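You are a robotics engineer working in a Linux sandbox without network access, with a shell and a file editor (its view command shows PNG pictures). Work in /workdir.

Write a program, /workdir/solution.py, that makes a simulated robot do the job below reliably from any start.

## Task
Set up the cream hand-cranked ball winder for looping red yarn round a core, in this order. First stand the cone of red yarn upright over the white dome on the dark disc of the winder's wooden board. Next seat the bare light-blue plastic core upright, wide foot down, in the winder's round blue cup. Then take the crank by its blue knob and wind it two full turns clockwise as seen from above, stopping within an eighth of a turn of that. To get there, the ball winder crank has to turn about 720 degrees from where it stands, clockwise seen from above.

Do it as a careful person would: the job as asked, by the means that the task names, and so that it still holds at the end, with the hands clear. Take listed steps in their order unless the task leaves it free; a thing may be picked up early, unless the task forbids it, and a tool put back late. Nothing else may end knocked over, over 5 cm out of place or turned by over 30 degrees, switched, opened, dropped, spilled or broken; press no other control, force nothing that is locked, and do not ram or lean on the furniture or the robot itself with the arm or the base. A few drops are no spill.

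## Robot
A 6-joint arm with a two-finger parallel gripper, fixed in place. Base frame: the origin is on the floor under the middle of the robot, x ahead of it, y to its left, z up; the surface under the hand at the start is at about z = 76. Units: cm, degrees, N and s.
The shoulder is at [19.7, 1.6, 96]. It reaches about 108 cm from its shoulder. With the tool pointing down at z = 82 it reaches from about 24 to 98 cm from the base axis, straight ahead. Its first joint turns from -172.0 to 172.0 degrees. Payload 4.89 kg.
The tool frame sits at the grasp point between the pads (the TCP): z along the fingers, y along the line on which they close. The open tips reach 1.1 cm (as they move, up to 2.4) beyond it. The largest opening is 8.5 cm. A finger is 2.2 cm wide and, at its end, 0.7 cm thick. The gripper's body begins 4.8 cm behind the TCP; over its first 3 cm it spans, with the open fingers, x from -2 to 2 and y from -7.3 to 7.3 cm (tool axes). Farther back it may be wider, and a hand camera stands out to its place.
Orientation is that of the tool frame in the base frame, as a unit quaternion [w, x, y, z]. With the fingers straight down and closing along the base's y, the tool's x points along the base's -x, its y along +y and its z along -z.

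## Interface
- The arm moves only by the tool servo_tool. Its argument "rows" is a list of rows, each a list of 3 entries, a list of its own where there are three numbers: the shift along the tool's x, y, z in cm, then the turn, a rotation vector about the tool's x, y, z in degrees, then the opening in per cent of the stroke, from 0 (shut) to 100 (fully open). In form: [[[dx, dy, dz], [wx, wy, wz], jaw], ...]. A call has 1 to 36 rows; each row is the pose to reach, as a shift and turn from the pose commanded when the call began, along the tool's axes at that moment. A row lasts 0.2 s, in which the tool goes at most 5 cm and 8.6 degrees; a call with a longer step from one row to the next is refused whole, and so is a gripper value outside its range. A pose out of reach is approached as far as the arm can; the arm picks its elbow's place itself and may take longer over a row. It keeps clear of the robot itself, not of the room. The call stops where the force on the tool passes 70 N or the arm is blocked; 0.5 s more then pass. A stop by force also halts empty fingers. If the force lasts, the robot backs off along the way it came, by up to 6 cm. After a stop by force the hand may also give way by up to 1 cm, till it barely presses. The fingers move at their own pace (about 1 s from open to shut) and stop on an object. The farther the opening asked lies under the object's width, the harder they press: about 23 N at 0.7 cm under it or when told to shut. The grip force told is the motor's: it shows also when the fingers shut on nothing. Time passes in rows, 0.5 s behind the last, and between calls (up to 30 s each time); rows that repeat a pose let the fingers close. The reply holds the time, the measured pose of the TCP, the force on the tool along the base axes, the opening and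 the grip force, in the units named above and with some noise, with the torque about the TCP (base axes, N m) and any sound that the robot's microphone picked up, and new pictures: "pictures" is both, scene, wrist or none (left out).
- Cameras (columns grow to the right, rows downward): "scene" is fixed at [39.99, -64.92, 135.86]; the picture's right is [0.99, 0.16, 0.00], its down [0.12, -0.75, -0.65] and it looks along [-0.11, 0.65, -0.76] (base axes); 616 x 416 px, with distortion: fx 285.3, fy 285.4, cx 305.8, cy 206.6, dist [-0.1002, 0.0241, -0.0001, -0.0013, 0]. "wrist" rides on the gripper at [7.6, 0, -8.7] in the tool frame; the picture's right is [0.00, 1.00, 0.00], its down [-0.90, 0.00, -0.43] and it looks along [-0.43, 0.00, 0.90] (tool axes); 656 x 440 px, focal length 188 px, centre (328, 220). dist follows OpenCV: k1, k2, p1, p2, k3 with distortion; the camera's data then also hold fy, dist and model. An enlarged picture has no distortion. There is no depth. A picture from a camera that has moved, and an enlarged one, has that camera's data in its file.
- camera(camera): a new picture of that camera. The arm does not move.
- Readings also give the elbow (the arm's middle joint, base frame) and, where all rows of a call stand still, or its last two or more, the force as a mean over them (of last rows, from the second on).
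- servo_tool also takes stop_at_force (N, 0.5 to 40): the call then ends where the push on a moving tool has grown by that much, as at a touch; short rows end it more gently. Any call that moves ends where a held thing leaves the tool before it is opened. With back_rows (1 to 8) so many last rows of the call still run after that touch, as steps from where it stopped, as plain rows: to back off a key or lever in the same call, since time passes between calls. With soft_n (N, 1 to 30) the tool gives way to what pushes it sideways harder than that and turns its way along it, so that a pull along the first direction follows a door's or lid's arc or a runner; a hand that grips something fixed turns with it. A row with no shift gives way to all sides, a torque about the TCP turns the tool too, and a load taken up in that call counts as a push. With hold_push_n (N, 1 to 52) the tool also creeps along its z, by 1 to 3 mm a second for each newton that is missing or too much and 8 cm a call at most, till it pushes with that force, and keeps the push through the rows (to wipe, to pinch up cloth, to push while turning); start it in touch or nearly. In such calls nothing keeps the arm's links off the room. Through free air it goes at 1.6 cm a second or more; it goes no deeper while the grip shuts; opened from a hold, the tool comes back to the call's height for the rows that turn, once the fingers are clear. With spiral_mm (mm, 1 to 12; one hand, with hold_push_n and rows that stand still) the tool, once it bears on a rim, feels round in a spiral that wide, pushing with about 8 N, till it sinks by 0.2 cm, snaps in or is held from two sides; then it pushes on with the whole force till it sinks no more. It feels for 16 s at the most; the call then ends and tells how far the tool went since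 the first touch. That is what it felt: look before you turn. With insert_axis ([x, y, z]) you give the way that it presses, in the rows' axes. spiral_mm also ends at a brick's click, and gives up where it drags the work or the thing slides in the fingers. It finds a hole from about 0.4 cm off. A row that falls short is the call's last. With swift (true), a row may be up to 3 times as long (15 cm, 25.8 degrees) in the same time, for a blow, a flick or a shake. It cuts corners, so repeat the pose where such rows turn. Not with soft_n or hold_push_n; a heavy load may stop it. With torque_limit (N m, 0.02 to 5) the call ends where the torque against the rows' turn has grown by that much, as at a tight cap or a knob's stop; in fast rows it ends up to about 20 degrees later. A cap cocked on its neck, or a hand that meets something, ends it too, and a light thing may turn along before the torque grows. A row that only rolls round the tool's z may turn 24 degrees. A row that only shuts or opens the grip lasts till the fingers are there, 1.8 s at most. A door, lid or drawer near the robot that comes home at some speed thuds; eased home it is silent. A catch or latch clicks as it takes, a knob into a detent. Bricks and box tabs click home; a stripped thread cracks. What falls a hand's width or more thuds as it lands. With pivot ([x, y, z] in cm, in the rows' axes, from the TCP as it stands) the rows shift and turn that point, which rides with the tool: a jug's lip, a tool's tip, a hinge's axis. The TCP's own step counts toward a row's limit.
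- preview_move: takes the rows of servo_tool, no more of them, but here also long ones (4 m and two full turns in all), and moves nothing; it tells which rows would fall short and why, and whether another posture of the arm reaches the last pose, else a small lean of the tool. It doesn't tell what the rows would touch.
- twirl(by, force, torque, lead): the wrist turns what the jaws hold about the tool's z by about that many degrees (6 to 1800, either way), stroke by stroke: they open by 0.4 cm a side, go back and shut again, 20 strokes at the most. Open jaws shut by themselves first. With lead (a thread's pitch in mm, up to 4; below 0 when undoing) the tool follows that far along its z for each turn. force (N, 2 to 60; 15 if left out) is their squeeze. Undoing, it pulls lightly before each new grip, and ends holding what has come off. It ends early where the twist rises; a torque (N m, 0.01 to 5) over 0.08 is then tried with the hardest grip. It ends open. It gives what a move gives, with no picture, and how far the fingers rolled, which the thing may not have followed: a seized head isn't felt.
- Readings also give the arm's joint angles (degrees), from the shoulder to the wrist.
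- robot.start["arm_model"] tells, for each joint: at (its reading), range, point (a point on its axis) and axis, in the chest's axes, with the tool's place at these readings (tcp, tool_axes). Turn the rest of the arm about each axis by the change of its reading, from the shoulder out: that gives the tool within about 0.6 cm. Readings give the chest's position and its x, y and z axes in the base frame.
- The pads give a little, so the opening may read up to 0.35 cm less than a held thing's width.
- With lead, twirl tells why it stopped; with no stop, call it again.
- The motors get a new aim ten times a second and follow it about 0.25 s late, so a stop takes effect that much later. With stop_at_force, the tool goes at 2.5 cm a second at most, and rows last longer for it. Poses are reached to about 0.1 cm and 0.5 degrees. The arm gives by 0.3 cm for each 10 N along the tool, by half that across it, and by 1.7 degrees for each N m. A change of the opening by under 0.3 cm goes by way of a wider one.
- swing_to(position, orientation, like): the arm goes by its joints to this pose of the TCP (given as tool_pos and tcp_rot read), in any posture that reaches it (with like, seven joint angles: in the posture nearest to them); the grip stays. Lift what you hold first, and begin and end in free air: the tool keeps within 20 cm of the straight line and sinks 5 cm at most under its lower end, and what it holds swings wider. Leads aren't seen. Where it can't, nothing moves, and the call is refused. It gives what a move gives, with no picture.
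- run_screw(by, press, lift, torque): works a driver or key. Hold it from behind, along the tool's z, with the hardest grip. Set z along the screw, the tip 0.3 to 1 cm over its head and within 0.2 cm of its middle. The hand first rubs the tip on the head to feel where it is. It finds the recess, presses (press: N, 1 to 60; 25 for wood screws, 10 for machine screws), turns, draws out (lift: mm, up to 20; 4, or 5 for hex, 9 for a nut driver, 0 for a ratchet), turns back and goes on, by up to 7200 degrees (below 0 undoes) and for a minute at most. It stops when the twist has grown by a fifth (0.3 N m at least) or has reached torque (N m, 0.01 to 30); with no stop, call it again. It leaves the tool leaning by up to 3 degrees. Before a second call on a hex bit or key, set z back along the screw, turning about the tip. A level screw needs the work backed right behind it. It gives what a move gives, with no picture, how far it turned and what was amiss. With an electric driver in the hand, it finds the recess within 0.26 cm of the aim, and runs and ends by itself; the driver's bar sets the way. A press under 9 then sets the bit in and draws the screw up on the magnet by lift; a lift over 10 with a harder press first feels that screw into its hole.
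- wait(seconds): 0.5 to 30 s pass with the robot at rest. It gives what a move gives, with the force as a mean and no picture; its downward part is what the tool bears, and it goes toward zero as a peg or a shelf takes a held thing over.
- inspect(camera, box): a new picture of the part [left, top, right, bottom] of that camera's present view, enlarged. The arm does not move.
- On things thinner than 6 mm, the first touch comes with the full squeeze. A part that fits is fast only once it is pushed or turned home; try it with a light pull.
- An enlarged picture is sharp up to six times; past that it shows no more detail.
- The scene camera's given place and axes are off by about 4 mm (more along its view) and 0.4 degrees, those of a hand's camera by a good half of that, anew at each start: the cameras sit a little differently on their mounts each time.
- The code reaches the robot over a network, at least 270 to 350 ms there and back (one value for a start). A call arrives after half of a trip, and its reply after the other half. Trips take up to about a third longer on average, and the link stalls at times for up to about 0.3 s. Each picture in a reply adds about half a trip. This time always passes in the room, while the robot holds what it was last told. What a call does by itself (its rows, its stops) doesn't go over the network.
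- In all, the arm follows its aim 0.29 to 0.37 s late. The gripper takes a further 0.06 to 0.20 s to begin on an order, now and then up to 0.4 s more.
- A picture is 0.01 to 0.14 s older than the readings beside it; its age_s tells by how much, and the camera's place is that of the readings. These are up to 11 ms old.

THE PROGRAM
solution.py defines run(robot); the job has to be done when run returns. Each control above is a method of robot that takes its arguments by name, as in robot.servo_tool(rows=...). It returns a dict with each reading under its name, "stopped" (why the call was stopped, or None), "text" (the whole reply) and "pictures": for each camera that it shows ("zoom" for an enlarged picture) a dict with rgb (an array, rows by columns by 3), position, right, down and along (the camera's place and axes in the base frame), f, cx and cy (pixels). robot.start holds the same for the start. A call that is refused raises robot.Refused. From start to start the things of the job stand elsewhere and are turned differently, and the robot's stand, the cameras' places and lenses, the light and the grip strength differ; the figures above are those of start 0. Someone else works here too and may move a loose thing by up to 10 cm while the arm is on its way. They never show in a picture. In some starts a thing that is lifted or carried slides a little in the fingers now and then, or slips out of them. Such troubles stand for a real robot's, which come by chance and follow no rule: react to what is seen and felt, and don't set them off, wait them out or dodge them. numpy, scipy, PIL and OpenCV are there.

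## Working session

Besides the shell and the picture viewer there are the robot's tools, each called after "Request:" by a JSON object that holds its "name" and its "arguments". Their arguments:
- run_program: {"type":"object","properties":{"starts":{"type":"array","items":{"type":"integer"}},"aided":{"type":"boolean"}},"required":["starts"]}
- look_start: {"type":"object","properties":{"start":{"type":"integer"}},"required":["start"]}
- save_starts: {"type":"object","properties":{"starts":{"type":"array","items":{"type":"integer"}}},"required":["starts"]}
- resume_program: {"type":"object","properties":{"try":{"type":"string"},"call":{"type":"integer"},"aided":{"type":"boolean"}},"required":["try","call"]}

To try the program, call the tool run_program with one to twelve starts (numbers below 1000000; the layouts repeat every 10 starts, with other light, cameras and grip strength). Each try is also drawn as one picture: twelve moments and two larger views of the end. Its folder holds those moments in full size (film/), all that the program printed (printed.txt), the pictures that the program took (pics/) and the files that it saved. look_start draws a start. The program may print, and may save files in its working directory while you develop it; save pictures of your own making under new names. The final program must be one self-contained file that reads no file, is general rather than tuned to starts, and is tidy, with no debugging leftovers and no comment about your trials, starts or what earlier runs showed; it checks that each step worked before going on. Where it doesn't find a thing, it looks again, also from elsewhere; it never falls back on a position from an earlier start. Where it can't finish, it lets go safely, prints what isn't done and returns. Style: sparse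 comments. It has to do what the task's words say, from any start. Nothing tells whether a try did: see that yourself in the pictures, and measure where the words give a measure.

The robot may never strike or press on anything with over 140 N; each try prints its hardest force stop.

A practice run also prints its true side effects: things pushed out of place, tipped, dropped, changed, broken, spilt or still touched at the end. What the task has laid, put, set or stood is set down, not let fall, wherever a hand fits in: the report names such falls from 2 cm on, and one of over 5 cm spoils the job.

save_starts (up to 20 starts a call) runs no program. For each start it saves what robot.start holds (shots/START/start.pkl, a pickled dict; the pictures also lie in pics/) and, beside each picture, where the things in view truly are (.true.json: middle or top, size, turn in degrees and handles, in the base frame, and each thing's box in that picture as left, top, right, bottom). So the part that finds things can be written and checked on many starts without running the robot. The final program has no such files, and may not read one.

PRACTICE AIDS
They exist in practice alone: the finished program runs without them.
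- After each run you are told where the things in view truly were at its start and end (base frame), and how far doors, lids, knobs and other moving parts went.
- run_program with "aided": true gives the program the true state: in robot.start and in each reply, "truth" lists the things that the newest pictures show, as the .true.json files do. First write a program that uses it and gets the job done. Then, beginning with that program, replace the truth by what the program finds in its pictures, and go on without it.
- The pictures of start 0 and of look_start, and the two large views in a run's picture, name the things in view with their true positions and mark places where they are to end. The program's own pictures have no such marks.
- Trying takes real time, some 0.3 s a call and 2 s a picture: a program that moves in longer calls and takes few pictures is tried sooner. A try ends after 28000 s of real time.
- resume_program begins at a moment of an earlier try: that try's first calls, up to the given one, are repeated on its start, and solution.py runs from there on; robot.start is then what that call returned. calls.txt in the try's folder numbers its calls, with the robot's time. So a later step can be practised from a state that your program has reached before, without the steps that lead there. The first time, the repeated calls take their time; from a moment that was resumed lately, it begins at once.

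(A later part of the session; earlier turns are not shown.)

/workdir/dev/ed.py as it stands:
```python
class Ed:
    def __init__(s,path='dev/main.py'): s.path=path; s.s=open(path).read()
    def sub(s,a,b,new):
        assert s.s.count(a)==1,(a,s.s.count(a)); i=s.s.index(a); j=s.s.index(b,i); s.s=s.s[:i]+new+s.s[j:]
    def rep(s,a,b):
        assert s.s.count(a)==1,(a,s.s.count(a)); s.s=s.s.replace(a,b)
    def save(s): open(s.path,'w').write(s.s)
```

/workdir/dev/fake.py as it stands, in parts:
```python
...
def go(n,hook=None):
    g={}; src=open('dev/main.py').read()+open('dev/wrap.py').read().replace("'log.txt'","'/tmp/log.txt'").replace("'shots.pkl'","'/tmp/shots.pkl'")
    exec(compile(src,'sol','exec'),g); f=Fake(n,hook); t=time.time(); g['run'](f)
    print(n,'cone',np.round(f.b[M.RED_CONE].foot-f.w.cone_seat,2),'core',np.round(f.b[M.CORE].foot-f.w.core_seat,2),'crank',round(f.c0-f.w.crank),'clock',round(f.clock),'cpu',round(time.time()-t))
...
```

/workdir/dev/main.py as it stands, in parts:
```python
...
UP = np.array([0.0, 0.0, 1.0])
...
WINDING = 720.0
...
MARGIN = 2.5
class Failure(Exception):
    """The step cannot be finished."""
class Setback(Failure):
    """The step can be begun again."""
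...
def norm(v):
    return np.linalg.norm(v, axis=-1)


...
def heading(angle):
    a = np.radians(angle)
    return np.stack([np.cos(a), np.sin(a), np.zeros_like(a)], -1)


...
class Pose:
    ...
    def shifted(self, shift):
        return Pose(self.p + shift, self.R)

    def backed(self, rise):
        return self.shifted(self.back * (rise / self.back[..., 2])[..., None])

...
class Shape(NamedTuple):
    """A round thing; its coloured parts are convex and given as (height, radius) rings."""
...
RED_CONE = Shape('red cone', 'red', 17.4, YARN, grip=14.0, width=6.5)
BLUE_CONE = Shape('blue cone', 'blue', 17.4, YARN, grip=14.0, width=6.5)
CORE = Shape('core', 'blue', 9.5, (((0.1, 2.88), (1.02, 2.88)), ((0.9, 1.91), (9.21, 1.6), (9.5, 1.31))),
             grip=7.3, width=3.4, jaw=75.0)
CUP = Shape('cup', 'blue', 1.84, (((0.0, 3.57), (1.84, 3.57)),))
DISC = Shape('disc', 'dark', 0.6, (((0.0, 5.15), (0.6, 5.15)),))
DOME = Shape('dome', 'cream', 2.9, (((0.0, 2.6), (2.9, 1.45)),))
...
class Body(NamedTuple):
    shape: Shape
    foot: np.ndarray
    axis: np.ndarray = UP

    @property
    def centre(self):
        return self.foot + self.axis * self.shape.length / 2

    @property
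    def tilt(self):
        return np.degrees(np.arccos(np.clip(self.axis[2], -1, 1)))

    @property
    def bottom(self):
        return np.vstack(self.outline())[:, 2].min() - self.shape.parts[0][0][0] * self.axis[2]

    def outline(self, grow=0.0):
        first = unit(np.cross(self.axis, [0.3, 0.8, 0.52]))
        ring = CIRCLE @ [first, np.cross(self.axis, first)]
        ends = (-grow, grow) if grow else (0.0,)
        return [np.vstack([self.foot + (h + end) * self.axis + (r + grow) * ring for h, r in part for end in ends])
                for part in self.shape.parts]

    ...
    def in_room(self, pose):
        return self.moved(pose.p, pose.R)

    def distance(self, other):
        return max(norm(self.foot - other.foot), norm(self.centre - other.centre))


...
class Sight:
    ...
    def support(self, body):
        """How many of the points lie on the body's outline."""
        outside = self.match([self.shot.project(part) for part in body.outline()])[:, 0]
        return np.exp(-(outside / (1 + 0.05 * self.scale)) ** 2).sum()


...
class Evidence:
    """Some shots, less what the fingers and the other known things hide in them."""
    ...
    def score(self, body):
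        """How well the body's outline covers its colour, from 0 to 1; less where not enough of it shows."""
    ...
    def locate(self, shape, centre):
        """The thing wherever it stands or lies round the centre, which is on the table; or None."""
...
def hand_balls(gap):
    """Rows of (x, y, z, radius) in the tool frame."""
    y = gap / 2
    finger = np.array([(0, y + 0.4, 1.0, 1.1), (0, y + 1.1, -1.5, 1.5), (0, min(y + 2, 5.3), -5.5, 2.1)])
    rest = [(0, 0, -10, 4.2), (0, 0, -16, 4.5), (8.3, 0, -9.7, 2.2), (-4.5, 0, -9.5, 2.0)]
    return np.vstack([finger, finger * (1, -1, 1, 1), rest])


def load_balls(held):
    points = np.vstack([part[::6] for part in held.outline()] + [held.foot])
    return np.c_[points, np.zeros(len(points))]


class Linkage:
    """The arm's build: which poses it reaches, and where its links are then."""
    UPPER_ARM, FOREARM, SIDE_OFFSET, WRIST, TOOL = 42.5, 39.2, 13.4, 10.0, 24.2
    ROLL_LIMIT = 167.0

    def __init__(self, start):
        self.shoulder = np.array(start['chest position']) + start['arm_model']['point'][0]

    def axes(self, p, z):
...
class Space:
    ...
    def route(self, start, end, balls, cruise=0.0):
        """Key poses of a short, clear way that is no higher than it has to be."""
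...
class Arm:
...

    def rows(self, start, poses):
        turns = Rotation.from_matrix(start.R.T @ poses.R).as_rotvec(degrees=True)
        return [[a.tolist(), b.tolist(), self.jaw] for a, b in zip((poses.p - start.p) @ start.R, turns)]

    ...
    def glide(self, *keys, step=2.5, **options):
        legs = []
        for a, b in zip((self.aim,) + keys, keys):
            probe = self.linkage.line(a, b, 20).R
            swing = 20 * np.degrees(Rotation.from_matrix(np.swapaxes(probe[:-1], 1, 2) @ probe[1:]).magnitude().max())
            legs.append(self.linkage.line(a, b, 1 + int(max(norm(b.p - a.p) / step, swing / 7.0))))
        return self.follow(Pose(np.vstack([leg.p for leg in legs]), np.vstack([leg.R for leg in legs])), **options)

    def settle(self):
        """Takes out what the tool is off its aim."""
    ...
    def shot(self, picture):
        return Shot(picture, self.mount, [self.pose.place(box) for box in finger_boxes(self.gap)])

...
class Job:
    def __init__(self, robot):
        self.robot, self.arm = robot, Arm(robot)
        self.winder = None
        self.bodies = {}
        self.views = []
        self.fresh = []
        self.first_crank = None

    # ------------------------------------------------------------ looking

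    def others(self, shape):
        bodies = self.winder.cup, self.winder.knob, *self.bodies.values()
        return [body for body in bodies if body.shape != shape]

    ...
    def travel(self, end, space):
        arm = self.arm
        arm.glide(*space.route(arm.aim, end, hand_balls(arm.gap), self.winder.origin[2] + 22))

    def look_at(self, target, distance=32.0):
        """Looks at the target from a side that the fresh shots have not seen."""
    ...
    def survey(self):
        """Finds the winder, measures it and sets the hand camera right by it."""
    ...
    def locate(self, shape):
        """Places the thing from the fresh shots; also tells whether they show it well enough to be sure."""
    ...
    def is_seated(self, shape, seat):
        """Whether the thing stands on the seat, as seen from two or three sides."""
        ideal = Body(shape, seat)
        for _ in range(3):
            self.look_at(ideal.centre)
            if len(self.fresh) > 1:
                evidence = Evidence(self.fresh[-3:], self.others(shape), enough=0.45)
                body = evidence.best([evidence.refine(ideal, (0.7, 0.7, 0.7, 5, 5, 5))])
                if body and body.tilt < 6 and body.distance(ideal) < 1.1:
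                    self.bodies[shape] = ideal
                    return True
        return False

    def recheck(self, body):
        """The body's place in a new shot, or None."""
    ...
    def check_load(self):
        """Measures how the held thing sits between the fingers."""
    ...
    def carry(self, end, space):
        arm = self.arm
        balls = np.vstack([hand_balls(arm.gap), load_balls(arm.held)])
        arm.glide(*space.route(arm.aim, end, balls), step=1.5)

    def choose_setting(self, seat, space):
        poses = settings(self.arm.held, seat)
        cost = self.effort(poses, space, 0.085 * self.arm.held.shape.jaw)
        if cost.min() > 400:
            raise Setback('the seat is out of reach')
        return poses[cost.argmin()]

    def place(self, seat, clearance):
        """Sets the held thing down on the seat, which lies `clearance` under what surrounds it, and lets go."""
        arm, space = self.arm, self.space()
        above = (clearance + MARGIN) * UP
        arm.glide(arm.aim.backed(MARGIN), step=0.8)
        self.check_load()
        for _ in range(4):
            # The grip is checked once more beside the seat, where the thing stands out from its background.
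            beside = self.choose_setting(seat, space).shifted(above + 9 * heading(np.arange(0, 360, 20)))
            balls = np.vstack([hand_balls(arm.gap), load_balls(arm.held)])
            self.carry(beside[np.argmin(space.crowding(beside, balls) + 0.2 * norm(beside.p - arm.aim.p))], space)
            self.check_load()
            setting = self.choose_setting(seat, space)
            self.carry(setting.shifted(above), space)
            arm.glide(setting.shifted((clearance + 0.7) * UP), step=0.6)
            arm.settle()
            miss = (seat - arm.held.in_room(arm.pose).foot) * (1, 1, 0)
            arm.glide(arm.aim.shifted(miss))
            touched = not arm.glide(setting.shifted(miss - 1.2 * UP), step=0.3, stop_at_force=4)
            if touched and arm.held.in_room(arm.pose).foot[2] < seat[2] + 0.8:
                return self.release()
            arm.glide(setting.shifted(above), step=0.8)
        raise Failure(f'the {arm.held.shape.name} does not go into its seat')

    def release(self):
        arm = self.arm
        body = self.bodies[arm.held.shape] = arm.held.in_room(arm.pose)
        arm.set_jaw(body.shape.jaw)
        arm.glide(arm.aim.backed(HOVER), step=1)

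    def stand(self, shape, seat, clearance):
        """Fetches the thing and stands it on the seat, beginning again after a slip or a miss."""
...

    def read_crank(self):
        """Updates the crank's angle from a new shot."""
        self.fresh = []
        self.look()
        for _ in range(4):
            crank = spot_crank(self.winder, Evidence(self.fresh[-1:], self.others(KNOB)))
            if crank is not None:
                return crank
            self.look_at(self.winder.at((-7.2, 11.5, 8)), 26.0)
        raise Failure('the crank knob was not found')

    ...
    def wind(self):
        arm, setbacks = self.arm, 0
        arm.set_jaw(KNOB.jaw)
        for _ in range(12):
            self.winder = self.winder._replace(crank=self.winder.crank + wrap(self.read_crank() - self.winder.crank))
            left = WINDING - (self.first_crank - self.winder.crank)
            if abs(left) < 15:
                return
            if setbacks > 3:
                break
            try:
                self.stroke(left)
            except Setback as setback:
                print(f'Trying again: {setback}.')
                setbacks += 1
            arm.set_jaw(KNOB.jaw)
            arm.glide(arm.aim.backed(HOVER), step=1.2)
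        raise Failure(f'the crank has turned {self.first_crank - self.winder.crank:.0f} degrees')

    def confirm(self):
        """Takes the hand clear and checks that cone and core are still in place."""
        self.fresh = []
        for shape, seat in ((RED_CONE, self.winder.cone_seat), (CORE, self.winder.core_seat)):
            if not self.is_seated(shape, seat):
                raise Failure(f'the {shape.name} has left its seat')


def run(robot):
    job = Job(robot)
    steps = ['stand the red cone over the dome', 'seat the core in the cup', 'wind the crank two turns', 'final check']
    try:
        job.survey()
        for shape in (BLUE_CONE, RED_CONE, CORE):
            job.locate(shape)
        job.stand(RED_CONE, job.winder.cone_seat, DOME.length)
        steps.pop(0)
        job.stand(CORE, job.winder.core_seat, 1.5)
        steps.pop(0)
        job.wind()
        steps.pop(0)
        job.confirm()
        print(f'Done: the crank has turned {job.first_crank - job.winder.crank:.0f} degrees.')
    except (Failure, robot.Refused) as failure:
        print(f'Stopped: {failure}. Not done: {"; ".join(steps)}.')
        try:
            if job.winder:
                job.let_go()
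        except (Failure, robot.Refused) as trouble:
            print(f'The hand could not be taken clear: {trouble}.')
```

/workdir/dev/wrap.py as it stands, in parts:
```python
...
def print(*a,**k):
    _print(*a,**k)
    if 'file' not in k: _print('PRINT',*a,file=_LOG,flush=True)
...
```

View /tmp/a.png

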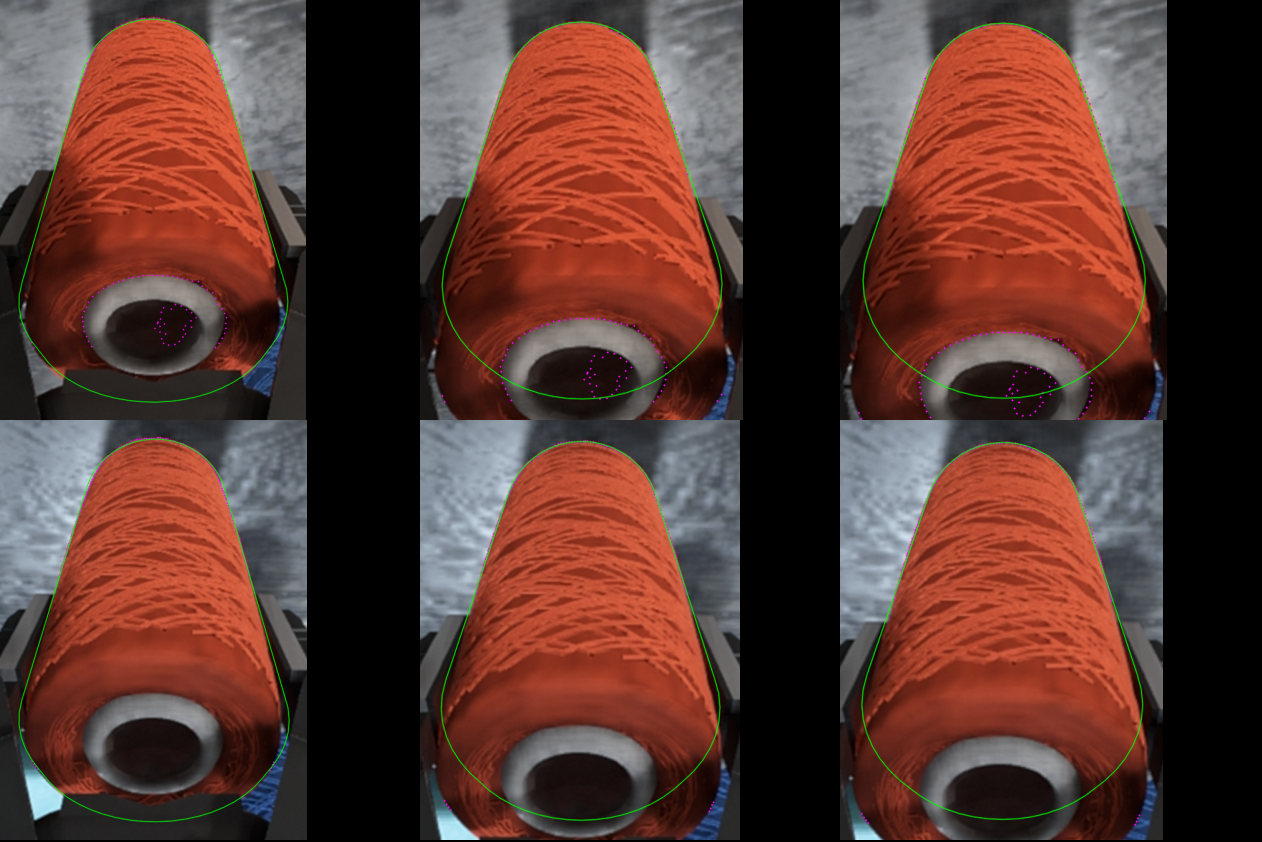

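```bash
cd /workdir; python3 - <<'E'
import sys; sys.path.insert(0,'dev')
from ed import Ed
e=Ed()
e.rep("        seen = max(trials, key=lambda body: sight.support(body) / (1 + 0.05 * body.distance(expected)))\n",
"        seen = max(trials, key=lambda body: sight.support(body) * evidence.score(body) ** 4)\n")
e.save()
E
python3 dev/t9.py 008_start7 009_start1 009_start8 009_start13 009_start15
```

```text
008_start7
   red  21 0.03/+0.2 0.03/+0.2 0.03/+0.2 0.02/+0.2 0.02/+0.2 0.03/+0.2 0.3
   red  24 0.08/+0.2 0.07/+0.2 0.07/+0.2 0.08/+0.2 0.08/+0.2 0.07/+0.2 0.3
   core 45 0.11/+0.2 0.11/+0.1 0.11/+0.2 0.11/+0.1 0.11/+0.1 0.11/+0.0 0.4
   core 49 0.06/-0.0 0.06/-0.1 0.06/-0.1 0.06/-0.0 0.06/-0.0 0.06/+0.0 0.5
009_start1
   red  26 0.05/+0.1 0.04/+0.2 0.05/+0.2 0.05/+0.2 0.05/+0.1 0.04/+0.2 0.3
   red  30 0.07/+0.2 0.07/+0.2 0.07/+0.2 0.07/+0.2 0.06/+0.2 0.07/+0.2 0.3
   core 56 0.12/+0.1 0.12/+0.1 0.12/+0.1 0.11/+0.1 0.11/+0.1 0.12/+0.1 0.4
   core 60 0.06/+0.1 0.07/+0.1 0.08/+0.1 0.09/+0.1 0.02/+0.2 0.07/+0.1 0.4
009_start8
   red  25 0.05/+0.2 0.05/+0.2 0.05/+0.2 0.04/+0.2 0.05/+0.2 0.05/+0.2 0.3
   red  28 0.13/+0.2 0.13/+0.3 0.13/+0.3 0.13/+0.3 0.12/+0.2 0.13/+0.2 0.3
   core 53 0.05/+0.1 0.07/+0.1 0.07/+0.1 0.01/+0.1 0.07/+0.1 0.04/+0.1 0.4
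   core 57 0.02/+0.0 0.01/+0.0 0.01/+0.0 0.03/+0.0 0.03/+0.0 0.01/+0.0 0.5
009_start13
   red  26 0.03/+0.3 0.03/+0.3 0.03/+0.3 0.04/+0.3 0.03/+0.3 0.03/+0.3 0.3
   red  46 0.11/+0.2 0.11/+0.2 0.10/+0.2 0.10/+0.2 0.11/+0.2 0.10/+0.2 0.3
   red  49 0.13/+0.3 0.12/+0.3 0.13/+0.3 0.13/+0.3 0.13/+0.3 0.13/+0.3 0.3
   core 70 0.14/+0.2 0.14/+0.2 0.14/+0.2 0.14/+0.2 0.14/+0.2 0.15/+0.2 0.5
   core 91 0.29/-0.3 0.15/-0.3 0.11/-0.3 0.13/-0.3 0.10/-0.3 0.12/-0.3 1.8
   core 95 0.28/-0.4 0.28/-0.3 0.28/-0.3 0.26/-0.3 0.28/-0.3 0.28/-0.3 0.6
009_start15
   red  26 0.00/+0.3 0.06/+0.0 0.06/+0.0 0.00/+0.3 0.00/+0.3 0.01/+0.3 0.3
   red  29 0.06/+0.2 0.06/+0.2 0.06/+0.2 0.06/+0.2 0.06/+0.2 0.06/+0.2 0.3
   core 50 0.06/+0.1 0.06/-0.0 0.05/+0.0 0.06/+0.0 0.06/+0.0 0.07/+0.1 0.5
   core 54 0.07/-0.0 0.06/-0.1 0.06/-0.1 0.06/-0.1 0.07/-0.1 0.07/-0.0 0.5
```

```bash
cd /workdir; python3 - <<'E'
import sys; sys.path.insert(0,'dev')
from ed import Ed
e=Ed()
e.sub("    def place(self, seat, clearance):","    def release(self):",'''    def lower(self, setting, target, clearance):
        """Lets the held thing down over the target till it touches; False if it bears on the seat's rim."""
        arm = self.arm
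        if not arm.glide(setting.shifted((clearance + 0.7) * UP), step=0.5, stop_at_force=4):
            return False
        arm.settle()
        miss = (target - arm.held.in_room(arm.pose).foot) * (1, 1, 0)
        arm.glide(arm.aim.shifted(miss))
        touched = not arm.glide(setting.shifted(miss - 1.5 * UP), step=0.3, stop_at_force=4)
        return touched and arm.held.in_room(arm.pose).foot[2] < target[2] + 0.95

    def place(self, seat, clearance):
        """Sets the held thing down on the seat, which lies `clearance` under what surrounds it, and lets go."""
        arm, space = self.arm, self.space()
        above = (clearance + MARGIN) * UP
        arm.glide(arm.aim.backed(MARGIN), step=0.8)
        self.check_load()
        for radius in (0.0, 0.4, 0.75):
            # The grip is checked once more beside the seat, where the thing stands out from its background.
            beside = self.choose_setting(seat, space).shifted(above + 9 * heading(np.arange(0, 360, 20)))
            crowding = space.crowding(beside, arm.balls)
            self.carry(beside[np.argmin(crowding + 0.2 * norm(beside.p - arm.aim.p))], space)
            self.check_load()
            setting = self.choose_setting(seat, space)
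            self.carry(setting.shifted(above), space)
            for offset in [0.0, *radius * heading(np.arange(0, 360, 45))] if radius else [0.0]:
                if self.lower(setting.shifted(offset), seat + offset, clearance):
                    return self.release()
            arm.glide(arm.aim.shifted((setting.p + above - arm.aim.p) * UP), step=0.8)
        raise Setback(f'the {arm.held.shape.name} does not go into its seat')

''')
e.rep("""        balls = np.vstack([hand_balls(arm.gap), load_balls(arm.held)])
        arm.glide(*space.route(arm.aim, end, balls), step=1.5)""","""        arm.glide(*space.route(arm.aim, end, arm.balls), step=1.5)""")
e.rep("arm.glide(*space.route(arm.aim, end, hand_balls(arm.gap), self.winder.origin[2] + 22))","arm.glide(*space.route(arm.aim, end, arm.balls, self.winder.origin[2] + 22))")
e.rep('''    def rows(self, start, poses):''','''    @property
    def balls(self):
        """The hand and its load as rows of (x, y, z, radius) in the tool frame."""
        load = [*np.vstack(self.held.outline())[::6], self.held.foot] if self.held else []
        return np.vstack([hand_balls(self.gap), *(np.append(point, 0) for point in load)])

    def rows(self, start, poses):''')
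e.sub("def load_balls(held):","class Linkage:","")
e.rep("""        self.first_crank = None

""","""        self.first_crank = None
        self.seated = set()

""")
e.rep("""                    self.bodies[shape] = ideal
                    return True
        return False""","""                    self.bodies[shape] = ideal
                    self.seated.add(shape)
                    return True
        self.seated.discard(shape)
        return False""")
e.rep("""        for _ in range(3):
            self.look_at(ideal.centre)
            if len(self.fresh) > 1:
                evidence = Evidence(self.fresh[-3:], self.others(shape), enough=0.45)""","""        for _ in range(4):
            self.look_at(ideal.centre)
            if len(self.fresh) > 1:
                evidence = Evidence(self.fresh[-4:], self.others(shape), enough=0.45)""")
e.rep("as seen from two or three sides","as seen from at least two sides")
e.sub("    def confirm(self):","    except (Failure, robot.Refused) as failure","""    # ------------------------------------------------------------ the whole

    def set_up(self):
        for shape in (BLUE_CONE, RED_CONE, CORE):
            self.locate(shape)
        for _ in range(2):
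            self.stand(RED_CONE, self.winder.cone_seat, DOME.length)
            self.stand(CORE, self.winder.core_seat, CUP_DEPTH)
            if self.is_seated(RED_CONE, self.winder.cone_seat):
                return
        raise Failure('the red cone has left its seat')

    def confirm(self):
        \"\"\"Takes the hand clear and checks that cone and core are still in place.\"\"\"
        self.fresh = []
        for shape, seat in ((RED_CONE, self.winder.cone_seat), (CORE, self.winder.core_seat)):
            if not self.is_seated(shape, seat):
                raise Failure(f'the {shape.name} has left its seat')

    def undone(self):
        steps = (('stand the red cone over the dome', RED_CONE in self.seated),
                 ('seat the core in the cup', CORE in self.seated),
                 ('wind the crank two turns', abs(self.wound - WINDING) < 45))
        return '; '.join(step for step, done in steps if not done) or 'the last check'


def run(robot):
    job = Job(robot)
    try:
        job.survey()
        job.set_up()
        job.wind()
        job.confirm()
        print(f'Done: the crank has turned {job.wound:.0f} degrees.')
""")
e.rep("""Not done: {"; ".join(steps)}.')""","""Not done: {job.undone()}.')""")
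e.rep("left = WINDING - (self.first_crank - self.winder.crank)","left = WINDING - self.wound")
e.rep("raise Failure(f'the crank has turned {self.first_crank - self.winder.crank:.0f} degrees')","raise Failure(f'the crank has turned {self.wound:.0f} degrees')")
e.rep('''    def read_crank(self):''','''    @property
    def wound(self):
        return 0.0 if self.first_crank is None else self.first_crank - self.winder.crank

    def read_crank(self):''')
e.rep('"""Updates the crank\'s angle from a new shot."""','"""The crank\'s angle in a new shot."""')
e.rep("CUP = Shape(","CUP_DEPTH = 1.5\nCUP = Shape(")
e.save()
E
python3 dev/fake.py 0 3 && cat dev/main.py dev/wrap.py > solution.py
```

```text
Done: the crank has turned 720 degrees.
0 cone [ 0.04  0.   -0.26] core [-0.06  0.   -0.11] crank 720 clock 178 cpu 33
Done: the crank has turned 720 degrees.
3 cone [ 0.03 -0.01 -0.26] core [-0.05  0.   -0.1 ] crank 720 clock 175 cpu 29
```

Request:
{"name": "run_program", "arguments": {"starts": [20,21,22,23,24,25,26,27,28,29], "aided": true}}

```text
start 20: the program ran to its end; ended at 355 s after 119 calls; force stops 0; side effects: none; picture: runs/011_start20/film.png
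truly, at the start (base frame, cm): small yarn cone middle [38.2, -30.7, 84.7], turned -135.0 degrees; ball winder cone seat top [66.1, -29.3, 77.8], turned 135.0 degrees; ball winder core middle [88.9, -27.5, 80.7], turned 82.0 degrees; ball winder chuck top [56.0, -22.1, 81.4], turned 135.0 degrees; ball winder crank middle [61.5, -6.3, 82.3], turned to 0.0 degrees (shut 0.0, open 360.0); ball winder guide arm middle [45.9, -16.3, 86.8], turned to 0.0 degrees (shut 0.0, open 75.0)
truly, at the end (base frame, cm): small yarn cone middle [66.0, -29.3, 86.5], turned -105.0 degrees; ball winder core middle [56.0, -22.2, 86.1], turned 48.0 degrees; ball winder chuck top [56.0, -22.1, 81.4], turned 135.0 degrees; ball winder crank middle [61.5, -6.3, 82.3], turned to 718.7 degrees (shut 0.0, open 360.0); ball winder guide arm middle [45.9, -16.3, 86.8], turned to 0.0 degrees (shut 0.0, open 75.0); ball winder chuck middle [56.0, -22.1, 81.1], turned to 2874.7 degrees (shut 0.0, open 360.0); small yarn cone middle [47.9, -36.6, 84.7], turned 135.0 degrees; spool winder guide arm middle [54.4, -59.4, 89.0], turned to 0.0 degrees (shut 0.0, open 75.0)
truly, parts that move: ball winder crank turns from 0 (shut) to 360 (open) degrees: 0 at the start, -0.2 to 718.7 on the way, 718.7 at the end; ball winder guide arm turns from 0 (shut) to 75 (open) degrees: 0 at the start, 0 to 0 on the way, 0 at the end; ball winder chuck turns from 0 (shut) to 360 (open) degrees: 0 at the start, -0.8 to 2874.7 on the way, 2874.7 at the end; spool winder guide arm turns from 0 (shut) to 75 (open) degrees: 0 at the start, 0 to 0 on the way, 0 at the end; spool winder run key slides from 0 (shut) to 2 (open) mm: -0 at the start, -0 to -0 on the way, -0 at the end; counter zero key slides from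 0 (shut) to 2 (open) mm: -0 at the start, -0 to -0 on the way, -0 at the end; spool winder chuck turns from 0 (shut) to 360 (open) degrees: -0 at the start, -0 to -0 on the way, -0 at the end
Done: the crank has turned 719 degrees.

start 21: the program ran to its end; ended at 360 s after 120 calls; force stops 0; side effects: none; picture: runs/011_start21/film.png
truly, at the start (base frame, cm): small yarn cone middle [36.1, -77.2, 84.7], turned 2.0 degrees; ball winder cone seat top [57.5, -49.0, 77.8], turned -180.0 degrees; ball winder core middle [83.9, -24.4, 80.7], turned 117.0 degrees; ball winder chuck top [45.2, -51.0, 81.4], turned -180.0 degrees; ball winder crank middle [38.0, -36.0, 82.3], turned to 0.0 degrees (shut 0.0, open 360.0); ball winder guide arm middle [34.0, -54.0, 86.8], turned to 0.0 degrees (shut 0.0, open 75.0); ball winder chuck middle [45.2, -51.0, 81.1], turned to 0.0 degrees (shut 0.0, open 360.0)
truly, at the end (base frame, cm): small yarn cone middle [57.4, -48.8, 86.5], turned 32.0 degrees; ball winder core middle [45.2, -51.0, 86.1], turned 70.0 degrees; ball winder chuck top [45.2, -51.0, 81.4], turned -180.0 degrees; ball winder crank middle [38.0, -36.0, 82.3], turned to 719.5 degrees (shut 0.0, open 360.0); ball winder guide arm middle [34.0, -54.0, 86.8], turned to 0.0 degrees (shut 0.0, open 75.0); ball winder chuck middle [45.2, -51.0, 81.1], turned to 2878.1 degrees (shut 0.0, open 360.0); small yarn cone middle [55.0, -60.7, 84.8], turned 180.0 degrees
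truly, parts that move: ball winder crank turns from 0 (shut) to 360 (open) degrees: 0 at the start, -1.1 to 719.5 on the way, 719.5 at the end; ball winder guide arm turns from 0 (shut) to 75 (open) degrees: 0 at the start, 0 to 0 on the way, 0 at the end; ball winder chuck turns from 0 (shut) to 360 (open) degrees: 0 at the start, -4.6 to 2878.1 on the way, 2878.1 at the end; spool winder guide arm turns from 0 (shut) to 75 (open) degrees: 0 at the start, 0 to 0 on the way, 0 at the end; spool winder run key slides from 0 (shut) to 2 (open) mm: -0 at the start, -0 to -0 on the way, -0 at the end; spool winder chuck turns from 0 (shut) to 360 (open) degrees: -0 at the start, -0 to -0 on the way, -0 at the end; counter zero key slides from 0 (shut) to 2 (open) mm: -0 at the start, -0 to -0 on the way, -0 at the end
Done: the crank has turned 719 degrees.

start 22: the program ran to its end; ended at 345 s after 112 calls; force stops 0; side effects: none; picture: runs/011_start22/film.png
truly, at the start (base frame, cm): small yarn cone middle [37.3, -25.3, 84.7], turned -176.0 degrees; ball winder cone seat top [66.1, -22.3, 77.8], turned 135.0 degrees; ball winder core middle [84.3, -24.0, 80.7], turned 128.0 degrees; ball winder chuck top [56.0, -15.0, 81.4], turned 135.0 degrees; ball winder crank middle [61.5, 0.7, 82.3], turned to 0.0 degrees (shut 0.0, open 360.0); ball winder guide arm middle [45.9, -9.2, 86.8], turned to 0.0 degrees (shut 0.0, open 75.0); ball winder chuck middle [56.0, -15.0, 81.1], turned to 0.0 degrees (shut 0.0, open 360.0)
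truly, at the end (base frame, cm): small yarn cone middle [66.2, -22.1, 86.5], turned -132.0 degrees; ball winder core middle [56.1, -15.1, 86.1], turned 129.0 degrees; ball winder chuck top [56.0, -15.0, 81.4], turned 135.0 degrees; ball winder crank middle [61.6, 0.7, 82.3], turned to 720.7 degrees (shut 0.0, open 360.0); ball winder guide arm middle [45.9, -9.2, 86.8], turned to 0.0 degrees (shut 0.0, open 75.0); ball winder chuck middle [56.0, -15.0, 81.1], turned to 2882.9 degrees (shut 0.0, open 360.0); small yarn cone middle [49.3, -30.9, 84.7], turned 135.0 degrees; spool winder guide arm middle [54.4, -52.3, 89.0], turned to 0.0 degrees (shut 0.0, open 75.0)
truly, parts that move: ball winder crank turns from 0 (shut) to 360 (open) degrees: 0 at the start, 0 to 720.7 on the way, 720.7 at the end; ball winder guide arm turns from 0 (shut) to 75 (open) degrees: 0 at the start, 0 to 0 on the way, 0 at the end; ball winder chuck turns from 0 (shut) to 360 (open) degrees: 0 at the start, 0 to 2882.9 on the way, 2882.9 at the end; spool winder guide arm turns from 0 (shut) to 75 (open) degrees: 0 at the start, 0 to 0 on the way, 0 at the end; spool winder run key slides from 0 (shut) to 2 (open) mm: -0 at the start, -0 to -0 on the way, -0 at the end; counter zero key slides from 0 (shut) to 2 (open) mm: -0 at the start, -0 to -0 on the way, -0 at the end; spool winder chuck turns from 0 (shut) to 360 (open) degrees: -0 at the start, -0 to -0 on the way, -0 at the end
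Done: the crank has turned 720 degrees.

start 23: the program ran to its end; ended at 338 s after 116 calls; force stops 0; side effects: none; picture: runs/011_start23/film.png
truly, at the start (base frame, cm): small yarn cone middle [38.5, -32.2, 84.7], turned -35.0 degrees; ball winder cone seat top [66.1, -29.3, 77.8], turned 135.0 degrees; ball winder core middle [82.2, -28.4, 80.7], turned -149.0 degrees; ball winder chuck top [56.0, -22.1, 81.4], turned 135.0 degrees; ball winder crank middle [61.5, -6.3, 82.3], turned to 0.0 degrees (shut 0.0, open 360.0); ball winder guide arm middle [45.9, -16.3, 86.8], turned to 0.0 degrees (shut 0.0, open 75.0); ball winder chuck middle [56.0, -22.1, 81.1], turned to 0.0 degrees (shut 0.0, open 360.0)
truly, at the end (base frame, cm): small yarn cone middle [66.1, -29.3, 86.5], turned 11.0 degrees; ball winder core middle [56.1, -22.2, 86.1], turned -146.0 degrees; ball winder chuck top [56.0, -22.1, 81.4], turned 135.0 degrees; ball winder crank middle [61.6, -6.4, 82.3], turned to 720.9 degrees (shut 0.0, open 360.0); ball winder guide arm middle [45.9, -16.3, 86.8], turned to 0.0 degrees (shut 0.0, open 75.0); ball winder chuck middle [56.0, -22.1, 81.1], turned to 2883.6 degrees (shut 0.0, open 360.0); small yarn cone middle [57.3, -46.0, 84.7], turned 135.0 degrees
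truly, parts that move: ball winder crank turns from 0 (shut) to 360 (open) degrees: 0 at the start, 0 to 720.9 on the way, 720.9 at the end; ball winder guide arm turns from 0 (shut) to 75 (open) degrees: 0 at the start, 0 to 0 on the way, 0 at the end; ball winder chuck turns from 0 (shut) to 360 (open) degrees: 0 at the start, -0.1 to 2883.6 on the way, 2883.6 at the end; spool winder guide arm turns from 0 (shut) to 75 (open) degrees: 0 at the start, 0 to 0 on the way, 0 at the end; spool winder run key slides from 0 (shut) to 2 (open) mm: -0 at the start, -0 to -0 on the way, -0 at the end; counter zero key slides from 0 (shut) to 2 (open) mm: -0 at the start, -0 to -0 on the way, -0 at the end; spool winder chuck turns from 0 (shut) to 360 (open) degrees: -0 at the start, -0 to -0 on the way, -0 at the end
Done: the crank has turned 720 degrees.

start 24: the program ran to its end; ended at 340 s after 115 calls; force stops 0; side effects: none; picture: runs/011_start24/film.png
truly, at the start (base frame, cm): small yarn cone middle [45.0, -44.3, 84.7], turned -133.0 degrees; ball winder cone seat top [66.1, -29.3, 77.8], turned 135.0 degrees; ball winder core middle [73.5, -47.4, 80.7], turned 114.0 degrees; ball winder chuck top [56.0, -22.1, 81.4], turned 135.0 degrees; ball winder crank middle [61.5, -6.4, 82.3], turned to 0.0 degrees (shut 0.0, open 360.0); spool winder guide arm middle [54.4, -59.4, 89.0], turned to 0.0 degrees (shut 0.0, open 75.0); small yarn cone middle [57.3, -46.0, 84.7], turned 135.0 degrees; spool winder cord middle [28.6, -63.2, 76.6]; desk lamp plug middle [17.0, -67.6, 82.8], turned 135.0 degrees; ball winder guide arm middle [45.9, -16.3, 86.8], turned to 0.0 degrees (shut 0.0, open 75.0); spool winder plug middle [10.2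, -60.8, 82.8], turned 135.0 degrees; spool winder run key middle [65.1, -58.0, 82.4], slid to -0.0 (shut 0.0, open 0.2); spool winder chuck middle [60.1, -68.6, 83.5], turned to -0.0 degrees (shut 0.0, open 360.0); desk lamp cord middle [25.5, -70.7, 76.7]; ball winder chuck middle [56.0, -22.1, 81.1], turned to 0.0 degrees (shut 0.0, open 360.0)
truly, at the end (base frame, cm): small yarn cone middle [66.0, -29.3, 86.5], turned -88.0 degrees; ball winder cone seat top [66.1, -29.3, 77.8], turned 135.0 degrees; ball winder core middle [55.9, -22.1, 86.1], turned 155.0 degrees; ball winder chuck top [56.0, -22.1, 81.4], turned 135.0 degrees; ball winder crank middle [61.5, -6.3, 82.3], turned to 718.8 degrees (shut 0.0, open 360.0); ball winder guide arm middle [45.9, -16.3, 86.8], turned to 0.0 degrees (shut 0.0, open 75.0); ball winder chuck middle [56.0, -22.1, 81.1], turned to 2875.3 degrees (shut 0.0, open 360.0); small yarn cone middle [57.3, -46.0, 84.7], turned 135.0 degrees; spool winder guide arm middle [54.4, -59.4, 89.0], turned to 0.0 degrees (shut 0.0, open 75.0)
truly, parts that move: ball winder crank turns from 0 (shut) to 360 (open) degrees: 0 at the start, 0 to 718.8 on the way, 718.8 at the end; spool winder guide arm turns from 0 (shut) to 75 (open) degrees: 0 at the start, 0 to 0 on the way, 0 at the end; ball winder guide arm turns from 0 (shut) to 75 (open) degrees: 0 at the start, 0 to 0 on the way, 0 at the end; spool winder run key slides from 0 (shut) to 2 (open) mm: -0 at the start, -0 to -0 on the way, -0 at the end; spool winder chuck turns from 0 (shut) to 360 (open) degrees: -0 at the start, -0 to -0 on the way, -0 at the end; ball winder chuck turns from 0 (shut) to 360 (open) degrees: 0 at the start, 0 to 2875.3 on the way, 2875.3 at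 the end; counter zero key slides from 0 (shut) to 2 (open) mm: -0 at the start, -0 to -0 on the way, -0 at the end
Done: the crank has turned 719 degrees.

start 25: the program ran to its end; ended at 387 s after 138 calls; force stops 0; side effects: none; picture: runs/011_start25/film.png
truly, at the start (base frame, cm): small yarn cone middle [40.3, -36.5, 84.7], turned 16.0 degrees; ball winder cone seat top [66.1, -29.3, 77.8], turned 135.0 degrees; ball winder core middle [87.5, -40.3, 80.7], turned 32.0 degrees; ball winder chuck top [56.0, -22.1, 81.4], turned 135.0 degrees; ball winder crank middle [61.5, -6.4, 82.3], turned to 0.0 degrees (shut 0.0, open 360.0); ball winder guide arm middle [45.9, -16.3, 86.8], turned to 0.0 degrees (shut 0.0, open 75.0); ball winder chuck middle [56.0, -22.1, 81.1], turned to 0.0 degrees (shut 0.0, open 360.0); small yarn cone middle [55.9, -44.5, 84.7], turned 135.0 degrees; spool winder guide arm middle [54.4, -59.4, 89.0], turned to 0.0 degrees (shut 0.0, open 75.0); spool winder run key middle [65.1, -58.0, 82.4], slid to -0.0 (shut 0.0, open 0.2)
truly, at the end (base frame, cm): small yarn cone middle [66.2, -29.3, 86.5], turned 31.0 degrees; ball winder cone seat top [66.1, -29.3, 77.8], turned 135.0 degrees; ball winder core middle [56.0, -22.2, 86.1], turned 45.0 degrees; ball winder chuck top [56.0, -22.1, 81.4], turned 135.0 degrees; ball winder crank middle [61.5, -6.3, 82.3], turned to 719.4 degrees (shut 0.0, open 360.0); ball winder guide arm middle [45.9, -16.3, 86.8], turned to 0.0 degrees (shut 0.0, open 75.0); ball winder chuck middle [56.0, -22.1, 81.1], turned to 2877.7 degrees (shut 0.0, open 360.0); small yarn cone middle [55.9, -44.5, 84.7], turned 135.0 degrees
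truly, parts that move: ball winder crank turns from 0 (shut) to 360 (open) degrees: 0 at the start, -1.3 to 719.5 on the way, 719.4 at the end; ball winder guide arm turns from 0 (shut) to 75 (open) degrees: 0 at the start, 0 to 0 on the way, 0 at the end; ball winder chuck turns from 0 (shut) to 360 (open) degrees: 0 at the start, -5.4 to 2878 on the way, 2877.7 at the end; spool winder guide arm turns from 0 (shut) to 75 (open) degrees: 0 at the start, 0 to 0 on the way, 0 at the end; spool winder run key slides from 0 (shut) to 2 (open) mm: -0 at the start, -0 to -0 on the way, -0 at the end; counter zero key slides from 0 (shut) to 2 (open) mm: -0 at the start, -0 to -0 on the way, -0 at the end; spool winder chuck turns from 0 (shut) to 360 (open) degrees: -0 at the start, -0 to -0 on the way, -0 at the end
Trying again: the red cone slipped out.
Done: the crank has turned 719 degrees.

start 26: the program ran to its end; ended at 355 s after 113 calls; force stops 0; side effects: none; picture: runs/011_start26/film.png
truly, at the start (base frame, cm): small yarn cone middle [40.2, -30.9, 84.7], turned 57.0 degrees; ball winder cone seat top [69.6, -25.8, 77.8], turned 135.0 degrees; ball winder core middle [90.0, -14.9, 80.7], turned -67.0 degrees; ball winder chuck top [59.5, -18.5, 81.4], turned 135.0 degrees; ball winder crank middle [65.1, -2.8, 82.3], turned to 0.0 degrees (shut 0.0, open 360.0); spool winder plug middle [13.7, -57.3, 82.8], turned 135.0 degrees; desk lamp plug middle [20.5, -64.1, 82.8], turned 135.0 degrees; small yarn cone middle [52.9, -34.5, 84.7], turned 135.0 degrees; spool winder cord middle [32.1, -59.7, 76.6]; ball winder guide arm middle [49.5, -12.7, 86.8], turned to 0.0 degrees (shut 0.0, open 75.0); spool winder guide arm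 middle [58.0, -55.9, 89.0], turned to 0.0 degrees (shut 0.0, open 75.0)
truly, at the end (base frame, cm): small yarn cone middle [69.6, -25.6, 86.5], turned 102.0 degrees; ball winder core middle [59.6, -18.3, 86.1], turned -130.0 degrees; ball winder chuck top [59.5, -18.5, 81.4], turned 135.0 degrees; ball winder crank middle [65.0, -2.8, 82.3], turned to 719.1 degrees (shut 0.0, open 360.0); ball winder guide arm middle [49.5, -12.7, 86.8], turned to 0.0 degrees (shut 0.0, open 75.0); ball winder chuck middle [59.5, -18.5, 81.1], turned to 2876.3 degrees (shut 0.0, open 360.0); small yarn cone middle [52.9, -34.5, 84.7], turned 135.0 degrees; spool winder guide arm middle [58.0, -55.9, 89.0], turned to 0.0 degrees (shut 0.0, open 75.0)
truly, parts that move: ball winder crank turns from 0 (shut) to 360 (open) degrees: 0 at the start, -2.5 to 719.1 on the way, 719.1 at the end; ball winder guide arm turns from 0 (shut) to 75 (open) degrees: 0 at the start, 0 to 0 on the way, 0 at the end; spool winder guide arm turns from 0 (shut) to 75 (open) degrees: 0 at the start, 0 to 0 on the way, 0 at the end; ball winder chuck turns from 0 (shut) to 360 (open) degrees: 0 at the start, -10.2 to 2876.5 on the way, 2876.3 at the end; spool winder run key slides from 0 (shut) to 2 (open) mm: -0 at the start, -0 to -0 on the way, -0 at the end; spool winder chuck turns from 0 (shut) to 360 (open) degrees: -0 at the start, -0 to -0 on the way, -0 at the end; counter zero key slides from 0 (shut) to 2 (open) mm: -0 at the start, -0 to -0 on the way, -0 at the end
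Done: the crank has turned 719 degrees.

start 27: the program ran to its end; ended at 351 s after 121 calls; force stops 0; side effects: none; picture: runs/011_start27/film.png
truly, at the start (base frame, cm): small yarn cone middle [39.2, -33.0, 84.7], turned -58.0 degrees; ball winder cone seat top [69.6, -25.8, 77.8], turned 135.0 degrees; ball winder core middle [93.3, -30.5, 80.7], turned 93.0 degrees; ball winder chuck top [59.5, -18.5, 81.4], turned 135.0 degrees; ball winder crank middle [65.1, -2.8, 82.3], turned to 0.0 degrees (shut 0.0, open 360.0); spool winder guide arm middle [58.0, -55.9, 89.0], turned to 0.0 degrees (shut 0.0, open 75.0); small yarn cone middle [58.7, -40.3, 84.7], turned 135.0 degrees; spool winder cord middle [32.1, -59.7, 76.6]; desk lamp plug middle [20.5, -64.1, 82.8], turned 135.0 degrees; spool winder plug middle [13.7, -57.3, 82.8], turned 135.0 degrees; desk lamp cord middle [29.0, -67.2, 76.7]; spool winder chuck middle [63.6, -65.1, 83.5], turned to -0.0 degrees (shut 0.0, open 360.0); spool winder run key middle [68.6, -54.4, 82.4], slid to -0.0 (shut 0.0, open 0.2); desk lamp middle [53.0, -85.5, 98.8], turned 45.0 degrees; ball winder guide arm middle [49.5, -12.7, 86.8], turned to 0.0 degrees (shut 0.0, open 75.0); desk lamp switch middle [51.2, -77.1, 78.2], slid to -0.0 (shut 0.0, open 0.2)
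truly, at the end (base frame, cm): small yarn cone middle [69.5, -25.7, 86.5], turned -28.0 degrees; ball winder cone seat top [69.6, -25.8, 77.8], turned 135.0 degrees; ball winder core middle [59.4, -18.7, 86.1], turned 75.0 degrees; ball winder chuck top [59.5, -18.5, 81.4], turned 135.0 degrees; ball winder crank middle [65.0, -2.8, 82.3], turned to 719.4 degrees (shut 0.0, open 360.0); ball winder guide arm middle [49.5, -12.7, 86.8], turned to 0.0 degrees (shut 0.0, open 75.0); ball winder chuck middle [59.5, -18.5, 81.1], turned to 2877.6 degrees (shut 0.0, open 360.0); small yarn cone middle [58.7, -40.3, 84.7], turned 135.0 degrees
truly, parts that move: ball winder crank turns from 0 (shut) to 360 (open) degrees: 0 at the start, -0.5 to 719.4 on the way, 719.4 at the end; spool winder guide arm turns from 0 (shut) to 75 (open) degrees: 0 at the start, 0 to 0 on the way, 0 at the end; spool winder chuck turns from 0 (shut) to 360 (open) degrees: -0 at the start, -0 to -0 on the way, -0 at the end; spool winder run key slides from 0 (shut) to 2 (open) mm: -0 at the start, -0 to -0 on the way, -0 at the end; ball winder guide arm turns from 0 (shut) to 75 (open) degrees: 0 at the start, 0 to 0 on the way, 0 at the end; desk lamp switch slides from 0 (shut) to 2 (open) mm: -0 at the start, -0 to -0 on the way, -0 at the end; ball winder chuck turns from 0 (shut) to 360 (open) degrees: 0 at the start, -1.9 to 2877.6 on the way, 2877.6 at the end; counter zero key slides from 0 (shut) to 2 (open) mm: -0 at the start, -0 to -0 on the way, -0 at the end
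Done: the crank has turned 719 degrees.

start 28: the program ran to its end; ended at 392 s after 134 calls; force stops 0; side effects: none; picture: runs/011_start28/film.png
truly, at the start (base frame, cm): small yarn cone middle [45.5, -34.7, 84.7], turned -133.0 degrees; ball winder cone seat top [69.6, -25.8, 77.8], turned 135.0 degrees; ball winder core middle [94.0, -43.0, 80.7], turned -100.0 degrees; ball winder chuck top [59.5, -18.5, 81.4], turned 135.0 degrees; ball winder crank middle [65.1, -2.8, 82.3], turned to 0.0 degrees (shut 0.0, open 360.0); small yarn cone middle [57.3, -38.9, 84.7], turned 135.0 degrees; spool winder guide arm middle [58.0, -55.9, 89.0], turned to 0.0 degrees (shut 0.0, open 75.0); ball winder guide arm middle [49.5, -12.7, 86.8], turned to 0.0 degrees (shut 0.0, open 75.0); ball winder chuck middle [59.5, -18.5, 81.1], turned to 0.0 degrees (shut 0.0, open 360.0); spool winder chuck middle [63.6, -65.1, 83.5], turned to -0.0 degrees (shut 0.0, open 360.0); counter zero key middle [73.2, -59.0, 82.4], slid to -0.0 (shut 0.0, open 0.2)
truly, at the end (base frame, cm): small yarn cone middle [69.5, -25.7, 86.5], turned -123.0 degrees; ball winder cone seat top [69.6, -25.8, 77.8], turned 135.0 degrees; ball winder core middle [59.6, -18.6, 86.1], turned -117.0 degrees; ball winder chuck top [59.5, -18.5, 81.4], turned 135.0 degrees; ball winder crank middle [65.0, -2.7, 82.3], turned to 717.4 degrees (shut 0.0, open 360.0); ball winder guide arm middle [49.5, -12.7, 86.8], turned to 0.0 degrees (shut 0.0, open 75.0); ball winder chuck middle [59.5, -18.5, 81.1], turned to 2869.7 degrees (shut 0.0, open 360.0); small yarn cone middle [57.4, -39.0, 84.7], turned 135.0 degrees; spool winder guide arm middle [58.0, -55.9, 89.0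], turned to 0.0 degrees (shut 0.0, open 75.0)
truly, parts that move: ball winder crank turns from 0 (shut) to 360 (open) degrees: 0 at the start, 0 to 717.4 on the way, 717.4 at the end; spool winder guide arm turns from 0 (shut) to 75 (open) degrees: 0 at the start, 0 to 0 on the way, 0 at the end; ball winder guide arm turns from 0 (shut) to 75 (open) degrees: 0 at the start, 0 to 0 on the way, 0 at the end; ball winder chuck turns from 0 (shut) to 360 (open) degrees: 0 at the start, 0 to 2869.7 on the way, 2869.7 at the end; spool winder chuck turns from 0 (shut) to 360 (open) degrees: -0 at the start, -0 to -0 on the way, -0 at the end; counter zero key slides from 0 (shut) to 2 (open) mm: -0 at the start, -0 to -0 on the way, -0 at the end; spool winder run key slides from 0 (shut) to 2 (open) mm: -0 at the start, -0 to -0 on the way, -0 at the end
Trying again: the red cone slipped out.
Done: the crank has turned 719 degrees.

start 29: the program ran to its end; ended at 397 s after 136 calls; force stops 0; side effects: none; picture: runs/011_start29/film.png
truly, at the start (base frame, cm): small yarn cone middle [31.3, -31.9, 84.7], turned -145.0 degrees; ball winder cone seat top [69.6, -25.8, 77.8], turned 135.0 degrees; ball winder core middle [92.8, -32.5, 80.7], turned -120.0 degrees; ball winder chuck top [59.5, -18.5, 81.4], turned 135.0 degrees; ball winder crank middle [65.1, -2.8, 82.3], turned to 0.0 degrees (shut 0.0, open 360.0); small yarn cone middle [53.0, -34.6, 84.7], turned 135.0 degrees; spool winder guide arm middle [58.0, -55.9, 89.0], turned to 0.0 degrees (shut 0.0, open 75.0); ball winder guide arm middle [49.5, -12.7, 86.8], turned to 0.0 degrees (shut 0.0, open 75.0); ball winder chuck middle [59.5, -18.5, 81.1], turned to 0.0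 degrees (shut 0.0, open 360.0); spool winder cord middle [32.1, -59.7, 76.6]; desk lamp plug middle [20.5, -64.1, 82.8], turned 135.0 degrees; spool winder chuck middle [63.6, -65.1, 83.5], turned to -0.0 degrees (shut 0.0, open 360.0)
truly, at the end (base frame, cm): small yarn cone middle [69.5, -25.8, 86.5], turned -109.0 degrees; ball winder core middle [59.5, -18.6, 86.1], turned -140.0 degrees; ball winder chuck top [59.5, -18.5, 81.4], turned 135.0 degrees; ball winder crank middle [65.0, -2.8, 82.3], turned to 718.7 degrees (shut 0.0, open 360.0); ball winder guide arm middle [49.5, -12.7, 86.8], turned to 0.0 degrees (shut 0.0, open 75.0); ball winder chuck middle [59.5, -18.5, 81.1], turned to 2874.6 degrees (shut 0.0, open 360.0); small yarn cone middle [53.0, -34.6, 84.7], turned 135.0 degrees
truly, parts that move: ball winder crank turns from 0 (shut) to 360 (open) degrees: 0 at the start, 0 to 718.7 on the way, 718.7 at the end; spool winder guide arm turns from 0 (shut) to 75 (open) degrees: 0 at the start, 0 to 0 on the way, 0 at the end; ball winder guide arm turns from 0 (shut) to 75 (open) degrees: 0 at the start, 0 to 0 on the way, 0 at the end; ball winder chuck turns from 0 (shut) to 360 (open) degrees: 0 at the start, 0 to 2874.6 on the way, 2874.6 at the end; spool winder chuck turns from 0 (shut) to 360 (open) degrees: -0 at the start, -0 to -0 on the way, -0 at the end; spool winder run key slides from 0 (shut) to 2 (open) mm: -0 at the start, -0 to -0 on the way, -0 at the end; counter zero key slides from 0 (shut) to 2 (open) mm: -0 at the start, -0 to -0 on the way, -0 at the end
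Trying again: the red cone slipped out.
Done: the crank has turned 719 degrees.
```

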